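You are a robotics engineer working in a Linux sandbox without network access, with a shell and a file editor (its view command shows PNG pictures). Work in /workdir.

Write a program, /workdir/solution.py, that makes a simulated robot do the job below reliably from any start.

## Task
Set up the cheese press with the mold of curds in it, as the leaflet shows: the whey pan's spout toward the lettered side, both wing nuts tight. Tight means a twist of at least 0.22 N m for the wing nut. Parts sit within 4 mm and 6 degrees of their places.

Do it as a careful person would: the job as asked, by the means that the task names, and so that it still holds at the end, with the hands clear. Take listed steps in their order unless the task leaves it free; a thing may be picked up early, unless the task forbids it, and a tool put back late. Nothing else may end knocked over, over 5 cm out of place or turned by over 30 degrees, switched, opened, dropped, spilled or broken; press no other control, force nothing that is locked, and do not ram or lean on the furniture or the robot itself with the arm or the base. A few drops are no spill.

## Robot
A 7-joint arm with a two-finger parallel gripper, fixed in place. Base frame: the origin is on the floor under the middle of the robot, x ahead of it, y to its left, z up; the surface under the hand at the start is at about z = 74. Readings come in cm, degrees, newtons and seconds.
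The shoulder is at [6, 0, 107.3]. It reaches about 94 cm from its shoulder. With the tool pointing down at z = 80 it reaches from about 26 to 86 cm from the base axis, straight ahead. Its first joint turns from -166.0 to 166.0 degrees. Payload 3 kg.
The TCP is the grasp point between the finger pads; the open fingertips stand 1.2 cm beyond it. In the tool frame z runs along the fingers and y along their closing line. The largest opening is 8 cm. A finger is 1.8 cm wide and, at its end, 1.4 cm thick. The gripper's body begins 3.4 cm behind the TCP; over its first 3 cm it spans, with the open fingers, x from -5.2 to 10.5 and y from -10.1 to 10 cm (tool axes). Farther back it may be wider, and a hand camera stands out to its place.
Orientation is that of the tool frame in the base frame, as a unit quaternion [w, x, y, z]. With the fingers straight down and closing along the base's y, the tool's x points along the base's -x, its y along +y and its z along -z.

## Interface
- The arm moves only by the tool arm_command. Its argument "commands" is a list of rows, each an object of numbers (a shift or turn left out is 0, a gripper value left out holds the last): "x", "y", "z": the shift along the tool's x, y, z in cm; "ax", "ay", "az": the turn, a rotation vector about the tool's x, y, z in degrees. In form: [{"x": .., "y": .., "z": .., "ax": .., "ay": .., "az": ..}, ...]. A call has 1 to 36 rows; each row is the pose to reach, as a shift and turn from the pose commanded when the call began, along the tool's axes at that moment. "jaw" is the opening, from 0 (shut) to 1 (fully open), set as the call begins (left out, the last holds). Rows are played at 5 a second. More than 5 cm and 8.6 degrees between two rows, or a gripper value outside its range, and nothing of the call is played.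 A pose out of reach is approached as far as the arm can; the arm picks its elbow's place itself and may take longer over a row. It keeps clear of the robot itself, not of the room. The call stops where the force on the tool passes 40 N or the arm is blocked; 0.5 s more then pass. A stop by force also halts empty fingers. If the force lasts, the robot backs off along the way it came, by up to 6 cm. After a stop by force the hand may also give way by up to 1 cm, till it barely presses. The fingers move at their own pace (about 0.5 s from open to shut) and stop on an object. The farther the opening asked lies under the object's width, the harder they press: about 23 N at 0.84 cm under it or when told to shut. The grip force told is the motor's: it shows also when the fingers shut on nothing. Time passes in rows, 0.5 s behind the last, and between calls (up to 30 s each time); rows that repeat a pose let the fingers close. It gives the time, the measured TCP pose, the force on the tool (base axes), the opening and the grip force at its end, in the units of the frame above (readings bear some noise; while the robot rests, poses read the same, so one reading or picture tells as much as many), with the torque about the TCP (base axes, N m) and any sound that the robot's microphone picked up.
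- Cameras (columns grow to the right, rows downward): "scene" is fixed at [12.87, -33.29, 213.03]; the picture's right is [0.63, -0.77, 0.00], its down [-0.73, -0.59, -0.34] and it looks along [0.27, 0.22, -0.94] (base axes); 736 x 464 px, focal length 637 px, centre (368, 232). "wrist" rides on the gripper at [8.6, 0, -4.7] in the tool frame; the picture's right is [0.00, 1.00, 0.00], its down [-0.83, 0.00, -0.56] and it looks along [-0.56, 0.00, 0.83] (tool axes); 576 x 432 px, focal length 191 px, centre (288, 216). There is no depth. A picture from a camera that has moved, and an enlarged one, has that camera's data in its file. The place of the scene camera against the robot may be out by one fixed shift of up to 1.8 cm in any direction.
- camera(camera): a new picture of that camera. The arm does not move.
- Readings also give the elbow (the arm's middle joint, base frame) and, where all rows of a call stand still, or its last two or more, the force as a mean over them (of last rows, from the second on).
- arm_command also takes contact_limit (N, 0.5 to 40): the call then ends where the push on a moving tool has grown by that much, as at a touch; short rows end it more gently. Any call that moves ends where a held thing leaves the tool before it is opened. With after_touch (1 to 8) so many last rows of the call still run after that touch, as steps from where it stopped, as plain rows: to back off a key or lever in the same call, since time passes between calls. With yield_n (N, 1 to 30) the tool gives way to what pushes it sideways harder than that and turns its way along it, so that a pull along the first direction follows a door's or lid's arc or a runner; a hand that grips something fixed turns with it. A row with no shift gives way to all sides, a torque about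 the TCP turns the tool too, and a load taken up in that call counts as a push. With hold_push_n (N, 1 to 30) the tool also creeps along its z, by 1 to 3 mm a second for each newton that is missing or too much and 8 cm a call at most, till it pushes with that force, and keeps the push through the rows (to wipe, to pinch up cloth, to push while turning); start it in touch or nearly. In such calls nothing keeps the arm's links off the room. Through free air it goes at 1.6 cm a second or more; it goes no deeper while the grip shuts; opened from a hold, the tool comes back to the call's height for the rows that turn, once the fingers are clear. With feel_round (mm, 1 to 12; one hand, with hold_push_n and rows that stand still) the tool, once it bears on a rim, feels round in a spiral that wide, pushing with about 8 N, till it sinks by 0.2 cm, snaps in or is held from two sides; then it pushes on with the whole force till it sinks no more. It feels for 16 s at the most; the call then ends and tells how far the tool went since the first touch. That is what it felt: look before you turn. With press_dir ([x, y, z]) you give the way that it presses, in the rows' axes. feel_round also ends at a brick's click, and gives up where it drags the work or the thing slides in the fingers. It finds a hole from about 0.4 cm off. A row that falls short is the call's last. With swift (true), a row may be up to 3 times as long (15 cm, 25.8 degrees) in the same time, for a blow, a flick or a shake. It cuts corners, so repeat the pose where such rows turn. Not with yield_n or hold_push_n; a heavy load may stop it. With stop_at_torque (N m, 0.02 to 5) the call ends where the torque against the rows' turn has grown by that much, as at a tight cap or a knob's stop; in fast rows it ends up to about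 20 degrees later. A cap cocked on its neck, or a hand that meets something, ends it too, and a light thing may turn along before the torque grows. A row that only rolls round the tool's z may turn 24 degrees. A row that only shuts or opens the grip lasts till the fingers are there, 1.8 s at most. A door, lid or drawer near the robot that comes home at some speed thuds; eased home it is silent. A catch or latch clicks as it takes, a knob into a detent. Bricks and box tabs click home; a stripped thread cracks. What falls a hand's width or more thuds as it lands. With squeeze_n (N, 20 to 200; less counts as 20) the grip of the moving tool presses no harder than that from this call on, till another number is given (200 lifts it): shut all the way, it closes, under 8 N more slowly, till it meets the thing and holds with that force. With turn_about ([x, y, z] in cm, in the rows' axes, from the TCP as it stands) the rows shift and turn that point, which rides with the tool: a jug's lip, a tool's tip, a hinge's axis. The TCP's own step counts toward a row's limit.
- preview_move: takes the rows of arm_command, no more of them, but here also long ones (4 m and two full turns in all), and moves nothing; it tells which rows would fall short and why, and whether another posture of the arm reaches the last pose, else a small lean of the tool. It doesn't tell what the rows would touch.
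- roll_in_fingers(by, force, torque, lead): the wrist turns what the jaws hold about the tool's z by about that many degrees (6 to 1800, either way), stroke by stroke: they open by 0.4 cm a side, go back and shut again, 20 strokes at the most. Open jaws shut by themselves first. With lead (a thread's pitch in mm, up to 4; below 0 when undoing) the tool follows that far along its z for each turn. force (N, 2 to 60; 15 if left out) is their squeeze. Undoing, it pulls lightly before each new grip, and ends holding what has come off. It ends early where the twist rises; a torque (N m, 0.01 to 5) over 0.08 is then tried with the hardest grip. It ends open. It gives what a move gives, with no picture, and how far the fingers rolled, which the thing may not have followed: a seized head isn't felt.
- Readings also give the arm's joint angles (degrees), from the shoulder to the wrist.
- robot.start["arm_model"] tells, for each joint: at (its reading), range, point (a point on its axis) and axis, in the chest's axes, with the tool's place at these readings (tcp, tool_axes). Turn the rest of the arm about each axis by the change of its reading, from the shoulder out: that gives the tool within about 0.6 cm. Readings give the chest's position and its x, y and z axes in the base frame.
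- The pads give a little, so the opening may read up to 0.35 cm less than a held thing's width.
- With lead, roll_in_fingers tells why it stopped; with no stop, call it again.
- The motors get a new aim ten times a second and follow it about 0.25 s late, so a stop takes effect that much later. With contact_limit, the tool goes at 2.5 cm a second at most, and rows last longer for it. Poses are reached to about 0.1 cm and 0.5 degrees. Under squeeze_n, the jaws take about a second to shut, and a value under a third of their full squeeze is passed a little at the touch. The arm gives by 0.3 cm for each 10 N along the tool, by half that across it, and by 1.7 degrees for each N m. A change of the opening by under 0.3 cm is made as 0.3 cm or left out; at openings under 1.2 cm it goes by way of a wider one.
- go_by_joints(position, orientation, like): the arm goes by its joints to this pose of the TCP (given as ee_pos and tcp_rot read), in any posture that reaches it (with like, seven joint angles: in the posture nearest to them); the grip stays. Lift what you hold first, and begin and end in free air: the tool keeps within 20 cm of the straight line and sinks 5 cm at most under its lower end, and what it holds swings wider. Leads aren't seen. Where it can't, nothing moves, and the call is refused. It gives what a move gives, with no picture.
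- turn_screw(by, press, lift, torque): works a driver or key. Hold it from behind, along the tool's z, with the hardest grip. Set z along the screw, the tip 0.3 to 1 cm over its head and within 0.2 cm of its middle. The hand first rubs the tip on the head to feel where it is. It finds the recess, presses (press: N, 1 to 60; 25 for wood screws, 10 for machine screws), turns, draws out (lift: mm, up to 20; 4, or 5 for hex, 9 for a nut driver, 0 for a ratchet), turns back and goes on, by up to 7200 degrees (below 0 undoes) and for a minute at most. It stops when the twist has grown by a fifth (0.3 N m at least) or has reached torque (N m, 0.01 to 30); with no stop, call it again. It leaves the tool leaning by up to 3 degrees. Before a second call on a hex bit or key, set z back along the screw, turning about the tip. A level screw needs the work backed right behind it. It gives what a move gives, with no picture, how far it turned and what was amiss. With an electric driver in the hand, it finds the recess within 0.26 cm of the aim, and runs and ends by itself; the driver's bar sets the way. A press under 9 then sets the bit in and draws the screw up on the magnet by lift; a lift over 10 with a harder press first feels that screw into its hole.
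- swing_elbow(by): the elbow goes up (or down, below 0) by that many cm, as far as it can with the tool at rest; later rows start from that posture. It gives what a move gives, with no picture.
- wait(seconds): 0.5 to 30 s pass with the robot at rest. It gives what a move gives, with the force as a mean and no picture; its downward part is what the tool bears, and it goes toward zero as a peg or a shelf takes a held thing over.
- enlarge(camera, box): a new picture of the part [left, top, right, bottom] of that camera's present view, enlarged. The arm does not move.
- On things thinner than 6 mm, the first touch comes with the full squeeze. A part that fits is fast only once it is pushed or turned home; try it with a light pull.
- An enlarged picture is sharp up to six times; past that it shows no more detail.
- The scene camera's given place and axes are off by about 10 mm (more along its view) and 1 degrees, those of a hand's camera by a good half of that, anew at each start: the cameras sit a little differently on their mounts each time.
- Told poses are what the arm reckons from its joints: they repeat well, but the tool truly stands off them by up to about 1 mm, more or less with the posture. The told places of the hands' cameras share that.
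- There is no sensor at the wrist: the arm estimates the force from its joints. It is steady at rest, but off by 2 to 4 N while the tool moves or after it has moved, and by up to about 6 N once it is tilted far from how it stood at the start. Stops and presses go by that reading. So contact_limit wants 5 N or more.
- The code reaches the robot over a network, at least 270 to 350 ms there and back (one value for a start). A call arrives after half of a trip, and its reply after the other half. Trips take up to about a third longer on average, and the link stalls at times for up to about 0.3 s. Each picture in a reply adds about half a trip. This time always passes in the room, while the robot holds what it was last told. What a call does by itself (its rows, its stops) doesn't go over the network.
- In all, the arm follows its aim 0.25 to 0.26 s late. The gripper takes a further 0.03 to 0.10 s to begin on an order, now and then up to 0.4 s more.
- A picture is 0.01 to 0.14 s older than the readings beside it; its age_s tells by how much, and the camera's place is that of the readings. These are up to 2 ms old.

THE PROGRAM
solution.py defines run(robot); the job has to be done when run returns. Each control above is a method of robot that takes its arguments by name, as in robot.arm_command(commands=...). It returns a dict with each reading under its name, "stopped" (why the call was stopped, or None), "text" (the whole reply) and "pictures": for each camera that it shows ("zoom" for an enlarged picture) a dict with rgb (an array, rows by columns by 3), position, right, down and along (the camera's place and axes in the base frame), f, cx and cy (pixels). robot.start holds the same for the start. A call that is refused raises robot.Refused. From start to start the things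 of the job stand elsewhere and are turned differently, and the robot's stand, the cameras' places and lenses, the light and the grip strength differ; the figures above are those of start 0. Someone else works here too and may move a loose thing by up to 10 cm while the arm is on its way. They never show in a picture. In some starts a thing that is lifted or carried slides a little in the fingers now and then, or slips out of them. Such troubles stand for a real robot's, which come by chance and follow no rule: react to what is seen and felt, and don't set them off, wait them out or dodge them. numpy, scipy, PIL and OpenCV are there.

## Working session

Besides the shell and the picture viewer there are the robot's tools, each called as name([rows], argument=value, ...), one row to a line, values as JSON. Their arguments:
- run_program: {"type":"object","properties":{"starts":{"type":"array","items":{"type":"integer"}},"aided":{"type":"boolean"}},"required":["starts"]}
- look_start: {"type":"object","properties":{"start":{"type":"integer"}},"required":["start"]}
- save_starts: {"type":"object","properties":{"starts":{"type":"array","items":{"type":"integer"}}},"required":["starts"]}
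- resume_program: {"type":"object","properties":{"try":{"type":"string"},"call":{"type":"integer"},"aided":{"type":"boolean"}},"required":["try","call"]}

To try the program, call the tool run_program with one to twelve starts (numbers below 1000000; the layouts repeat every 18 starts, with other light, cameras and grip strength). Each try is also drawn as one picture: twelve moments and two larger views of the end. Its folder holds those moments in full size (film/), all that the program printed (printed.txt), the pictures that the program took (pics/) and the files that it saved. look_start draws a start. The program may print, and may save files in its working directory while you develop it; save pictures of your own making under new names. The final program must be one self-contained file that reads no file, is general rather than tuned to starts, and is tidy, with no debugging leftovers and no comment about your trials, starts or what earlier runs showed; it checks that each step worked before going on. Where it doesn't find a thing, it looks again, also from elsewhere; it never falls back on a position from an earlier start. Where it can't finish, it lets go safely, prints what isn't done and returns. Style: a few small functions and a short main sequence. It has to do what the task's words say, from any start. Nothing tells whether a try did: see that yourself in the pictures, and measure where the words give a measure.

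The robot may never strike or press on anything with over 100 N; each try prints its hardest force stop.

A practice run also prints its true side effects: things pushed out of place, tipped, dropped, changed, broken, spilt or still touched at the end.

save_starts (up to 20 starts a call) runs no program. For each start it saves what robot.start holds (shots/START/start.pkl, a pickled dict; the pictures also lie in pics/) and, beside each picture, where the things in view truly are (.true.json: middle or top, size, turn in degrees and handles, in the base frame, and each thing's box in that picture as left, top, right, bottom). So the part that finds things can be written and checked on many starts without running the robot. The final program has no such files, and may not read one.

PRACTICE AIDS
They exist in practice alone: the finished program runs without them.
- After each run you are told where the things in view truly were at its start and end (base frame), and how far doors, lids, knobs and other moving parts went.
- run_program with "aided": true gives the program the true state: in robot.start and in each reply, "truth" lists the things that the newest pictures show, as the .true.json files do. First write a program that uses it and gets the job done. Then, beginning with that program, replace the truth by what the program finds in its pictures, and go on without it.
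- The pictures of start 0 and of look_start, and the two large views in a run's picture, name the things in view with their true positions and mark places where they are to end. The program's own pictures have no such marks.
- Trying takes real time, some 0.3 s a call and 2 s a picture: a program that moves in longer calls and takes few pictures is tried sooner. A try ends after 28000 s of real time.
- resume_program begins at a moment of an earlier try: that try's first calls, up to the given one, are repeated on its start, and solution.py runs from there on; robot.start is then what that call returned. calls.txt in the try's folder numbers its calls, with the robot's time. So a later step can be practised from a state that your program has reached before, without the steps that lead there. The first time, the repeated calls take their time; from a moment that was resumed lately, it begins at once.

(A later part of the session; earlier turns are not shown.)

```bash
cd /workdir; cat dev/src/60_steps.py; cat dev/hook.py; cat dev/main0.py; cat dev/main7.py
```

```text
# ---------------------------------------------------------------- what is where

SAFE = TABLE + 29.0
HELD, SLID = np.array([0.06, 0.04, 0.06, 0.7, 0.7, 0.7]), np.array([0.4, 0.05, 0.4, 1.0, 6.0, 1.5])


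class Bench:
    """The things on the table as far as they are known, and the looks that keep them known."""

    def __init__(self, robot):
        self.arm, self.chain = Arm(robot), Chain(robot.start)
        self.things, self.press, self.scenery, self.top = [], None, np.zeros((0, 3)), None
        self.held, self.hold = None, None

    def obstacles(self, without=None, axis=None):
        points = np.vstack([self.scenery] + [apply(t.at, t.kind.shape.cloud) for t in self.things if t is not without])
        if axis is not None:
            points = points[np.linalg.norm(points[:, :2] - axis[:2, 3], axis=1) > 0.7]
        return cKDTree(points)

    def others(self, thing):
        if self.held:
            self.held.at = self.arm.at @ self.hold
        return [(t.kind.shape, t.at) for t in self.things
                if t is not thing and (t is self.held or np.linalg.norm(t.at[:2, 3] - thing.at[:2, 3]) < 25)]

    def aloft(self, at, swivel=0.0):
        """The pose over another at which the hand and its load pass over everything, and its joint angles."""
        points = hand_balls(8.0)[:, :3]
        if self.held:
            points = np.vstack([points, apply(self.hold, self.held.kind.shape.points)])
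        at = raised(at, max(SAFE - apply(at, points)[:, 2].min(), 0))
        outward = unit(at[:2, 3] - SHOULDER) * np.sign(np.hypot(*at[:2, 3]) - 55)
        tools = np.array([pose(*-back * outward) @ at for back in range(0, 20, 2)])
        joints, margin = self.chain.solve(tools, np.full(len(tools), swivel))
        k = np.argmax((margin > 4) & (joints[:, 3] > 38))
        return tools[k], joints[k]

    def rise(self):
        up = self.aloft(self.arm.at)[0]
        if up[2, 3] > self.arm.at[2, 3] + 0.5:
            self.arm.go(up)

    def travel(self, at, swivel=0.0):
        """Up and across, to the air over a pose."""
        arm = self.arm
        self.rise()
        goal, joints = self.aloft(at, swivel)
        arm.glide(goal, joints[6])
        while abs(arm.joints[2] - swivel) > 10:
            before = arm.joints[2]
            arm.swing(goal, self.chain.solve(goal[None], [before + np.clip(swivel - before, -30, 30)])[0][0])
            if abs(arm.joints[2] - swivel) > abs(before - swivel) - 5:
                break

    def lookout(self, azimuth, radius=38, height=48, twist=0):
        self.travel(unpolar([azimuth, radius, TABLE + height, twist, 0, 0]))
        return self.arm.panorama()

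    def find_press(self):
        for azimuth in 30, 0, 60:
            self.press = Survey([self.lookout(azimuth)], []).find(PRESS, 0.3)
            if self.press and self.calibrate():
                self.things.append(self.press)
                return
        raise Trouble('the press is not to be seen')

    def calibrate(self):
        """Sees the press from all round, which gives its pose and the error of the camera's mount."""
        press, views, fits = self.press, [], []
        for turn, tilt, height in (-90, 20, 34), (-90, 0, 31), (0, 0, 32), (0, 25, 34), (45, 0, 41), (90, 0, 31), (90, 20, 34), (170, 0, 32):
            self.travel(tool_pose(*press.at[:2, 3], TABLE + height, bearing(press.at)[0] + 180 + turn, tilt))
            views.append(self.arm.look(press.points, 2.0))
        at, mount = search(PRESS.shape, press.at, views, [2, 2, 0, 0, 0, 5], 0.4), self.arm.mount.copy()
        for reach in 1.2, 0.5:
            at = fit(PRESS.shape, at, views, [2, 2, 0, 0, 0, 5], reach, mount=mount)[0]
        for turn in 0, 180:
            start = search(PRESS.shape, at @ pose(rz=turn), views, [0.2, 0.6, 0, 0, 0, 0], 0.1)
            fits.append(fit(PRESS.shape, start, views, [1, 1, 0, 0, 0, 3], 0.4, mount=mount) + (mount.copy(),))
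        press.at, quality, mount = max(fits, key=lambda f: f[1])
        if quality > 0.5:
            self.arm.mount = mount
        return quality > 0.5

    def find_parts(self):
        survey = Survey([self.lookout(bearing(self.press.at)[0] + aside) for aside in (32, 0, -32)], self.things)
        found = [survey.find(LEAFLET, 0.3)] + [survey.find(kind) for kind in LARGEST_FIRST]
        self.things += [thing for thing in found if thing]
        self.scenery, self.top = survey.scenery(), survey.top

    def seek(self, kind, last):
        """Looks for a part that is missing, first where it was seen last, then all over the table."""
        (azimuth, radius), (ahead, over_press) = bearing(last), bearing(self.press.at)
        for lookout in ((azimuth, np.clip(radius - 6, 38, 66), 38), (ahead + 32,), (ahead - 32,),
                        (ahead, over_press), (ahead, over_press, 44, 90), (ahead, over_press, 44, -90), (ahead, over_press, 44, 170)):
            thing = Survey([self.lookout(*lookout)], self.things).find(kind)
            if thing:
                self.things.append(thing)
                return thing
        raise Trouble(f'the {kind.name} is not to be seen')

    def sight(self, thing, shift, turn, least=0.45):
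        """Looks at a standing thing anew. Gives whether it is about where it was."""
        view = self.arm.look(thing.points, shift + 0.5)
        at, quality = locate(thing.kind, thing.at, [view], shift, turn, self.others(thing))
        if quality > least:
            thing.at = at
        return quality > least

    def check_press(self):
        """Follows the press, and what is on it, if it has been nudged or moved."""
        press, others = self.press, self.others(self.press)
        view = self.arm.look(press.points)
        at, quality = fit(PRESS.shape, press.at, [view], [0.1, 0.1, 0, 0, 0, 0.4], 0.25, others)
        if quality < 0.45:
            load = [(self.held.kind.shape, self.held.at)] if self.held else []
            at, quality = max((at, quality), locate(PRESS, press.at, [self.arm.look()], 11, 25, load), key=lambda f: f[1])
        shift = at @ inv(press.at)
        for thing in self.things:
            if thing is press or thing.seated:
                thing.at = shift @ thing.at

    def inspect(self):
        """Measures how the part sits in the fingers, where it may have slid."""
        arm, thing = self.arm, self.held
        shape, others = thing.kind.shape, self.others(thing)
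        view = arm.look(thing.points)
        at, quality = fit(shape, thing.at, [view], HELD, 0.3, others, view.tool)
        slid = search(shape, thing.at, [view], [0.9, 0, 0.9, 0, 14, 0], 0.15, others, view.tool)
        slid, better = fit(shape, slid, [view], SLID, 0.3, others, view.tool)
        if better > quality + 0.06:
            at, quality = slid, better
        if quality < 0.25:
            raise Trouble(f'the {thing.kind.name} is not in the fingers as it was')
        self.hold = inv(view.tool) @ at


# ---------------------------------------------------------------- the job

NUDGES = [(0, 0), (0, 0), (1, 0), (-1, 0), (0, 1), (0, -1)]
TIGHT = 0.35


class Job(Bench):
    def __init__(self, robot):
        super().__init__(robot)
        self.tried, self.last_seen, self.opening = collections.Counter(), {}, 8.0

    def seat(self, kind, x, z):
        seat = self.press.at @ pose(x, 0, z)
        if kind in (FOLLOWER, PUSHER):
            seat[:2, 3] = next(t for t in self.things if t.kind is (MOLD if kind is FOLLOWER else FOLLOWER)).at[:2, 3]
        return pose(*seat[:3, 3], rz=bearing(seat)[0] + 70) if kind is NUT else seat

    def stance(self, kind, grip, at, obstacles):
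        return best_stance(self.chain, [at @ pose(rz=turn) @ grip.at for turn in kind.turns()], grip.opening, obstacles)

    def plan(self, thing, seat):
        """The cheapest way to take a thing and seat it; without a stance at the seat it has to be parked first."""
        kind, best = thing.kind, Plan(np.inf, thing)
        around, around_seat = self.obstacles(thing), self.obstacles(thing, seat)
        for cost, grip in sorted(((g.cost + self.tried[g], g) for g in kind.grips), key=lambda pair: pair[0]):
            if cost < best.cost:
                pick = self.stance(kind, grip, thing.at, around)
                put = self.stance(kind, grip, seat, around_seat) if grip.use == 'seat' and cost + pick.cost < best.cost else None
                put = put if put and put.cost < PARKING else None
                best = min(best, Plan(cost + pick.cost + (put.cost if put else PARKING), thing, grip, pick, put), key=lambda p: p.cost)
        return best

    def reach(self, plan):
        """Brings the open fingers down round a part, which is checked on the way for having been moved."""
        arm, thing, name = self.arm, plan.thing, plan.thing.kind.name
        hold, self.opening = inv(plan.pick.at) @ thing.at, plan.grip.opening
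        self.travel(plan.pick.at, plan.pick.swivel)
        arm.fingers(self.opening)
        for shift, least, height in (1.5, 0.33, 6.0), (0.5, 0.5, 2.5):
            if not self.sight(thing, shift, 8 * shift, least):
                self.forget(thing)
                raise Trouble(f'the {name} is not where it was')
            arm.go(raised(thing.at @ inv(hold), height))
        if arm.move(thing.at @ inv(hold), 2.5, contact_limit=8):
            self.tried[plan.grip] += 1
            raise Trouble(f'the fingers met something at the {name}')

    def rake(self, thing):
        arm, begin = self.arm, self.arm.at
        arm.move(pose(*-7.5 * unit(begin[:2, 2])) @ begin, 2.5, contact_limit=7)
        thing.at = pose(*(arm.at - begin)[:2, 3] * 0.9) @ thing.at
        arm.go(pose(*0.7 * unit(begin[:2, 2])) @ arm.at, 4)

    def lift(self, thing, grip):
        arm = self.arm
        arm.fingers(0)
        if abs(arm.width - grip.width) > min(0.45, grip.width / 2):
            self.tried[grip] += 1
            raise Trouble(f'the grip missed the {thing.kind.name}')
        self.held, self.hold, thing.seated = thing, inv(arm.at) @ thing.at, False
        arm.go(raised(arm.at, 3), 6)
        self.inspect()

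    def forget(self, thing):
        self.things.remove(thing)
        self.last_seen[thing.kind] = thing.at

    def over(self, place, height):
        """The tool's pose that brings the held part over a place, turned as little as its symmetry allows."""
        turn, period = heading((inv(place) @ self.arm.at @ self.hold)[:2, 0]), self.held.kind.period
        return raised(place, height) @ pose(rz=turn - wrap(turn, period) if period else turn) @ inv(self.hold)

    def lower(self, place, height):
        """Lets the held part down from a height till it bears on something. Gives how far over the place that is."""
        arm = self.arm
        arm.go(self.over(place, height), 8)
        arm.move(self.over(place, -0.3), 2.0, contact_limit=7)
        if arm.width < 0.12:
            raise Trouble(f'the {self.held.kind.name} left the fingers')
        return (arm.at @ self.hold)[2, 3] - place[2, 3]

    def let_go(self, place):
        arm, thing = self.arm, self.held
        thing.at = place @ pose(rz=heading((inv(place) @ arm.at @ self.hold)[:2, 0]))
        arm.fingers(self.opening)
        self.held = None

    def park(self):
        """Sets the held part down in the roomiest place within easy reach."""
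        thing, obstacles = self.held, self.obstacles(self.held)
        outline = thing.kind.shape.cloud[::len(thing.kind.shape.cloud) // 60 + 1]
        inland = ~widened(~self.top, (np.abs(outline[:, :2]).max() + 5) / CELL) & (AWAY > 42) & (AWAY < 68)
        places = [pose(*xy, TABLE, rz=turn) for xy in CHART[::8, ::8][inland[::8, ::8]] for turn in thing.kind.turns(45)]
        places.sort(key=lambda at: -obstacles.query(apply(at, outline) * [1, 1, 0] + [0, 0, TABLE + 1])[0].min())
        grip = Grip(inv(self.hold), 0, self.opening)
        place, stance = min(((at, self.stance(thing.kind, grip, at, obstacles)) for at in places[:12]), key=lambda pair: pair[1].cost)
        self.travel(stance.at, stance.swivel)
        self.arm.go(self.over(place, 4))
        self.lower(place, 2.5)
        self.let_go(place)

    def put(self, plan, step):
        arm, thing, kind = self.arm, self.held, self.held.kind
        self.travel(plan.put.at, plan.put.swivel)
        self.inspect()
        self.check_press()
        for nudge in NUDGES:
            arm.go(self.over(self.seat(*step), kind.entry + 1.5))
            self.check_press()
            self.inspect()
            seat = self.seat(*step)
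            rest = self.lower(pose(*0.2 * arm.at[:2, :2] @ nudge) @ seat, kind.entry + 0.5)
            NOTE('seat', kind.name, rest)
            if rest < 0.3:
                break
            arm.go(raised(arm.at, kind.entry + 1 - rest), 4)
        else:
            raise Trouble(f'the {kind.name} does not go into its place')
        self.let_go(seat)
        arm.go(raised(arm.at, 5), 8)
        if not self.sight(thing, 0.5, 4):
            self.forget(thing)
            raise Trouble(f'the {kind.name} is not where it was put')
        if np.linalg.norm(thing.at[:2, 3] - seat[:2, 3]) > (0.45 if kind is SPRING else 0.3):
            raise Trouble(f'the {kind.name} sits beside its place')
        thing.seated = True

    def rod_top(self, x):
        """Measures a rod's end from two sides; the wrist ends wound back for the first turn of the nut."""
        arm, tip, views = self.arm, self.press.at @ pose(x, 0, ROD_TOP), []
        for twist in -20, 160:
            arm.roll_to(twist)
            views.append(arm.look(apply(tip, [(0, 0, 0), (0, 0, -1)]), 0.8))
        tip, quality = fit(ROD_END, search(ROD_END, tip, views, [0.4, 0.4, 0, 0, 0, 0], 0.1), views, [0.3, 0.3, 0.2, 0, 0, 0], 0.15)
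        if quality < 0.45:
            raise Trouble("the rod's end is not to be seen")
        return tip

    def start_nut(self, plan, step):
        """Sets the held nut on its rod's end, into which it sinks a little."""
        arm, nut = self.arm, self.held
        self.travel(plan.put.at, plan.put.swivel)
        self.inspect()
        self.check_press()
        for nudge in NUDGES:
            arm.go(self.over(self.seat(*step), ROD_TOP - step[2] + 2.0))
            tip = self.rod_top(step[1])
            self.inspect()
            place = pose(*tip[:2, 3], tip[2, 3] - 0.6, rz=heading((arm.at @ self.hold)[:2, 0]))
            rest = self.lower(pose(*0.15 * arm.at[:2, :2] @ nudge) @ place, 1.0)
            NOTE('seat', nut.kind.name, rest)
            if rest < 0.25:
                break
            arm.go(raised(arm.at, 1.5), 4)
        else:
            raise Trouble('the wing nut does not go onto its rod')
        self.stroke(place, 12)
        self.let_go(place)
        nut.seated = True

    def stroke(self, place, pace):
        """Turns the gripped nut as far as the wrist goes, by pace degrees a row. Gives whether the twist stopped it."""
        arm = self.arm
        angles = np.arange(pace, arm.twist + 20 + pace, pace)[:34].tolist()
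        stopped = arm.play([(0, 0, PITCH * a / 360, 0, 0, a) for a in angles + angles[-1:] * 2], stop_at_torque=TIGHT)
        return 'torque' in (stopped or '')

    def sight_nut(self, nut):
        view = self.arm.look(nut.points)
        at = search(NUT.shape, nut.at, [view], [0.3, 0.3, 0, 0, 0, 25], 0.1)
        at, quality = fit(NUT.shape, at, [view], [0.1, 0.1, 0.1, 0, 0, 5], 0.2)
        if quality < 0.4:
            raise Trouble('a wing nut is not on its rod')
        nut.at = at

    def turn_nut(self, nut, pace):
        """Takes a nut on its rod by the wings' tips and gives it one stroke. Gives whether it is tight."""
        arm = self.arm
        if np.linalg.norm(arm.at[:2, 3] - nut.at[:2, 3]) > 1:
            self.travel(tool_pose(*nut.at[:3, 3], bearing(nut.at)[0] + 270))
            arm.fingers(self.opening)
            self.sight_nut(nut)
            arm.go(pose(*(nut.at @ NUT.grips[0].at - arm.at)[:3, 3]) @ arm.at, 6)
        arm.roll_to((heading(nut.at[:2, 0]) - bearing(nut.at)[0] + 85) % 180 + 5)
        self.sight_nut(nut)
        arm.go(min((nut.at @ pose(rz=turn) @ NUT.grips[0].at for turn in (0, 180)), key=lambda at: np.abs(at - arm.at).sum()), 4)
        arm.fingers(0)
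        hold, tight = inv(arm.at) @ nut.at, arm.width > 4.2 and self.stroke(nut.at, pace)
        nut.at = pose(*(arm.at @ hold)[:3, 3], rz=heading((arm.at @ hold)[:2, 0]))
        arm.fingers(self.opening)
        return tight

    def run_down(self, nut, z):
        """Screws a nut down to just over the top bar, so that neither nut tips the bars."""
        for _ in range(24):
            if nut.at[2, 3] < TABLE + z + 0.16 or self.turn_nut(nut, 12):
                return
        raise Trouble('a wing nut does not take its thread')

    def tighten(self):
        """Tightens the nuts in turn, till each one stops the wrist at once."""
        nuts = [t for t in self.things if t.kind is NUT and t.seated]
        nuts.sort(key=lambda nut: np.linalg.norm(nut.at[:2, 3] - self.arm.at[:2, 3]))
        tight = []
        for nut in (nuts + nuts[::-1]) * 6:
            tight.append(self.turn_nut(nut, 5))
            if tight[-3:] == [True] * 3:
                return
        raise Trouble('the wing nuts do not get tight')

    def recover(self):
        """Frees the hand after a mishap."""
        arm, thing = self.arm, self.held
        if thing and arm.width > 0.12:
            self.park()
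        elif thing:
            thing.at, self.held = arm.at @ self.hold, None
            self.forget(thing)
        arm.fingers(self.opening)
        self.rise()

    def install(self, step):
        kind = step[0]
        for _ in range(7):
            try:
                loose = [t for t in self.things if t.kind is kind and not t.seated]
                loose = loose or [self.seek(kind, self.last_seen.get(kind, self.press.at))]
                plan = min((self.plan(thing, self.seat(*step)) for thing in loose), key=lambda p: p.cost)
                if not plan.grip:
                    raise Trouble(f'the {kind.name} cannot be reached')
                self.reach(plan)
                if plan.grip.use == 'rake':
                    self.rake(plan.thing)
                    continue
                self.lift(plan.thing, plan.grip)
                if not plan.put:
                    self.park()
                    continue
                (self.start_nut if kind is NUT else self.put)(plan, step)
                return plan.thing
            except Trouble as trouble:
                print(f'Again: {trouble}.')
                self.recover()
        raise Trouble(f'the {kind.name} is not in its place')


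def run(robot):
    job = Job(robot)
    try:
        job.find_press()
        job.find_parts()
        for step in STEPS:
            thing = job.install(step)
            if thing.kind is NUT:
                job.run_down(thing, step[2])
        job.tighten()
        print('The press is set up and both wing nuts are tight.')
    except Trouble as trouble:
        print(f'Not done: {trouble}.')
    job.recover()


# ================================================================ development only
import pickle, time, base64, traceback
np.set_printoptions(precision=2, suppress=True, linewidth=200)
DEV = dict(all={}, calls=0, pics=0, truth=None, robot=None, job=None, clock=0)
NAMES = {'cheese press': PRESS, 'whey pan': PAN, 'cheese mold': MOLD, 'follower disc': FOLLOWER, 'pusher block': PUSHER,
         'pressure bar': PRESSURE_BAR, 'press spring': SPRING, 'top bar': TOP_BAR, 'wing nut': NUT}


def NOTE(*a):
    with open('log.txt', 'a') as f:
        f.write(' '.join(str(round(float(v), 2) if isinstance(v, (float, np.floating)) else v) for v in a) + '\n')


def true_pose(t):
    at = pose(*t['centre'][:2], t['foot_top_z'][0], rz=t['yaw'])
    return at @ pose(0, {'cheese press': -0.25, 'whey pan': 1.65}.get(t['name'], 0))


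class Spy:
    def __init__(self, robot):
        self._r, self.start, self.Refused = robot, robot.start, robot.Refused
        DEV['truth'] = robot.start.get('truth')

    def __getattr__(self, name):
        def call(**k):
            try:
                r = getattr(self._r, name)(**k)
            except self._r.Refused as e:
                NOTE('   REFUSED', name, e)
                raise
            DEV['calls'] += 1
            if r.get('truth'):
                DEV['truth'] = r['truth']
                DEV['all'].update({(t['name'], *np.round(t['centre'][:2])): t for t in r['truth']})
            if r.get('pictures'):
                DEV['pics'] += 1
                for p in r['pictures'].values():
                    p['n'] = DEV['pics']
            if 'ee_pos' in r:
                DEV['clock'], DEV['width'] = r['clock'], r['grip_width']
                o = {a: (round(b, 2) if isinstance(b, float) else b) for a, b in k.items() if a not in ('commands', 'position', 'orientation', 'like')}
                d = np.array(list(k['commands'][-1].values())) if 'commands' in k else ''
                NOTE(f"   #{DEV['calls']} {r['clock']:.0f}s", name[:3], len(k.get('commands', [])), d, o or '', '->', np.array(r['ee_pos']), 'F', np.array(r['contact_force']).round(1),
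                     'M', np.array(r['moment']), 'w', r['grip_width'], r['finger_force'], np.round(r['joint angles']).astype(int) if name == 'go_by_joints' or len(k.get('commands', [])) > 7 else round(r['joint angles'][6]),
                     (r['stopped'] or '').replace('the force on the tool changed by as much as was asked', 'TOUCH')[:60], [l for l in r['text'].split('\n') if ':' not in l[:45] or 'sound' in l or 'heard' in l] or '')
            return r
        return call


_view_init = View.__init__
def _vi(self, picture, mount, opening):
    _view_init(self, picture, mount, opening)
    self.n = picture.get('n', 0)
View.__init__ = _vi


def overlay(view, items, name):
    im = np.ascontiguousarray(view.rgb[..., ::-1]).copy()
    for shape, at, others in items:
        pts, _ = view.edges(shape, at, others, 250)
        for u, v in view.pixels(apply(at, pts)):
            cv2.circle(im, (int(u * 16), int(v * 16)), 12, (0, 255, 0), -1, cv2.LINE_AA, 4)
    cv2.imwrite(name, im)


_fit = fit
def fit(shape, at, views, spread=LEVEL, reach=0.3, others=(), pivot=None, mount=None):
    now, q = _fit(shape, at, views, spread, reach, others, pivot, mount)
    if DEV.get('quiet'):
        return now, q
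    name = next((n for n, k in NAMES.items() if k.shape is shape), 'other')
    ts = [t for t in DEV['truth'] or [] if t['name'] == name]
    err = ''
    if ts:
        t = min(ts, key=lambda t: np.linalg.norm(true_pose(t)[:3, 3] - now[:3, 3]))
        err = ('err', now[:3, 3] - true_pose(t)[:3, 3], round(wrap(heading(now[:2, 0]) - t['yaw'], NAMES[name].period or 1e-9), 1), 'true tilt', t['tilt'])
    p = at if pivot is None else pivot
    NOTE(f' fit p{views[-1].n}', name, 'q', q, 'at', now[:3, 3], 'tilt', np.degrees(np.arccos(min(1, now[2, 2]))), 'moved', unpose(inv(p) @ now @ inv(at) @ p), *err,
         *(('mount', unpose(mount)) if mount is not None else ()))
    DEV['ov'] = DEV.get('ov', 0) + 1
    with open('fits.pkl', 'ab') as f:
        pickle.dump(dict(name=name, at=now, n=views[-1].n, width=DEV.get('width', 8), mount=inv(views[-1].told) @ views[-1].at, spread=spread, pivot=p, q=q), f)
    if DEV.get('overlays', q < 0.55): overlay(views[-1], [(shape, now, others)], f"ov{views[-1].n:03d}_{DEV['ov']:03d}_{name.split()[-1]}.jpg")
    return now, q


_sinit = Survey.__init__
def _si(self, views, known):
    DEV['sv'] = DEV.get('sv', 0) + 1
    pickle.dump(dict(views=[dict(jpg=cv2.imencode('.png', v.rgb)[1], told=v.told, at=v.at, f=v.f, centre=v.centre) for v in views], width=DEV.get('width', 8),
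                     known=[(t.kind.name, t.at) for t in known], truth=list(DEV['all'].values())), open(f"sv{DEV['sv']}.pkl", 'wb'))
    NOTE(' SURVEY', DEV['sv'])
    _sinit(self, views, known)
Survey.__init__ = _si
_find = Survey.find
def find(self, kind, least=0.45):
    DEV['quiet'] = True
    thing = _find(self, kind, least)
    DEV['quiet'] = False
    ts = [true_pose(t) for t in DEV['truth'] or [] if NAMES.get(t['name']) is kind]
    NOTE(' FIND', kind.name, *((thing.at[:2, 3], round(heading(thing.at[:2, 0])), 'err', min([np.linalg.norm(t[:2, 3] - thing.at[:2, 3]) for t in ts] + [99.0])) if thing else ('NONE',)))
    return thing
Survey.find = find


def print(*a, _print=print):
    NOTE('!!', DEV['clock'], *a, '| truth', [(t['name'], t['centre'], t['tilt']) for t in DEV['truth'] or [] if t['name'].split()[-1] in str(a) and t['name'] in NAMES])
    _print(*a)


def logged(name):
    inner = getattr(Job, name)
    def outer(self, *a):
        NOTE('>', name, *[f'{x.thing.kind.name} g{x.thing.kind.grips.index(x.grip)} {x.grip.use} cost {x.cost:.1f} sw {x.pick.swivel}' if isinstance(x, Plan) else '' for x in a])
        r = inner(self, *a)
        if name in ('install', 'find_parts', 'run_down'):
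            checkpoint(self, name + str(sum(t.seated for t in self.things)))
        return r
    setattr(Job, name, outer)
for _n in 'install find_parts run_down reach rake park put start_nut recover seek tighten turn_nut'.split():
    if hasattr(Job, _n): logged(_n)


def checkpoint(job, tag):
    state = dict(mount=job.arm.mount, bias=job.arm.bias, scenery=job.scenery.astype(np.float16), top=np.packbits(job.top), things=[(t.kind.name, t.at, t.seated) for t in job.things],
                 held=job.things.index(job.held) if job.held else None, hold=job.hold, calls=DEV['calls'], at=job.arm.at, opening=job.opening,
                 start={k: v for k, v in job.arm.robot.start.items() if k in ('arm_model', 'chest position')}, f=job.arm.lens['f'])
    pickle.dump(state, open(f'cp_{tag}.pkl', 'wb'))
    NOTE('== checkpoint', tag, 'call', DEV['calls'], 'clock', DEV['clock'], 'real', round(time.time() - DEV['t0']))


def restore(robot, blob):
    s = pickle.loads(base64.b64decode(blob))
    reading = robot.wait(seconds=0.5)
    robot.start = {**reading, **s['start'], 'pictures': robot.camera(camera='wrist')['pictures']}
    job = Job(robot)
    job.arm.mount[:], job.arm.bias, job.scenery, job.hold = s['mount'], s['bias'], s['scenery'].astype(float), s['hold']
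    job.top, job.opening = np.unpackbits(s['top'])[:AWAY.size].reshape(AWAY.shape) > 0, s['opening']
    kinds = {k.name: k for k in [*NAMES.values(), LEAFLET]}
    job.things = [Thing(kinds[n], at, seated) for n, at, seated in s['things']]
    job.press = next(t for t in job.things if t.kind is PRESS)
    job.held = None if s['held'] is None else job.things[s['held']]
    return job


_run = run
def run(robot):
    DEV['t0'] = time.time()
    robot = Spy(robot)
    try:
        main(robot)
    except Exception:
        NOTE('!! CRASH', traceback.format_exc())
        print('CRASH', traceback.format_exc()[-120:])
    pickle.dump(DEV['truth'], open('truth_end.pkl', 'wb'))
main = _run
def main(robot):
    job = restore(robot, BLOB)
    arm = job.arm
    nuts = [t for t in job.things if t.kind is NUT][::-1]
    nuts.sort(key=lambda nut: np.linalg.norm(nut.at[:2, 3] - arm.at[:2, 3]))
    for rnd, nut in enumerate((nuts + nuts[::-1]) * 4):
        if np.linalg.norm(arm.at[:2, 3] - nut.at[:2, 3]) > 1:
            job.travel(tool_pose(*nut.at[:3, 3], bearing(nut.at)[0] + 270))
            arm.fingers(7)
            arm.go(pose(*(nut.at @ NUT.grips[0].at - arm.at)[:3, 3]) @ arm.at, 6)
        arm.roll_to(120)
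        view = arm.look(nut.points)
        at = search(NUT.shape, nut.at, [view], [0.2, 0.2, 0.1, 0, 0, 90], 0.1)
        nut.at, q = fit(NUT.shape, at, [view], [0.1, 0.1, 0.1, 0, 0, 5], 0.2)
        arm.roll_to((heading(nut.at[:2, 0]) - bearing(nut.at)[0] - 40 + 10) % 180 - 10)
        arm.go(pose(*(nut.at @ NUT.grips[0].at - arm.at)[:3, 3]) @ arm.at, 4)
        y0 = heading(nut.at[:2, 0])
        for part in range(3):
            arm.fingers(3.0)
            m0 = arm.reading['moment'][2]
            out = []
            for k in range(4):
                stopped = arm.play([(0, 0, 0, 0, 0, a) for a in (5, 10, 15, 20, 20)], stop_at_torque=0.9)
                out.append((round(arm.reading['moment'][2] - m0, 2), arm.width, 'S' if stopped else ''))
                if stopped: break
            m1, f1 = arm.reading['moment'][2], arm.reading['contact_force']
            arm.fingers(7)
            dm, df = m1 - arm.reading['moment'][2], np.subtract(f1, arm.reading['contact_force'])
            arm.look(nut.points)
            ts = sorted([t for t in DEV['truth'] if t['name'] == 'wing nut'], key=lambda t: np.linalg.norm(np.subtract(t['centre'][:2], nut.at[:2, 3])))
            NOTE('TQ', rnd, round(nut.at[0, 3]), out, 'dM', dm, 'dF', df, 'true', ts[0]['yaw'], ts[0]['foot_top_z'], [(t['yaw'], t['tilt']) for t in DEV['truth'] if t['name'] in ('cheese press', 'top bar')])
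            if stopped or arm.twist < -20: break
            arm.play([(0, 0, 0, 0, 0, -20)])
```

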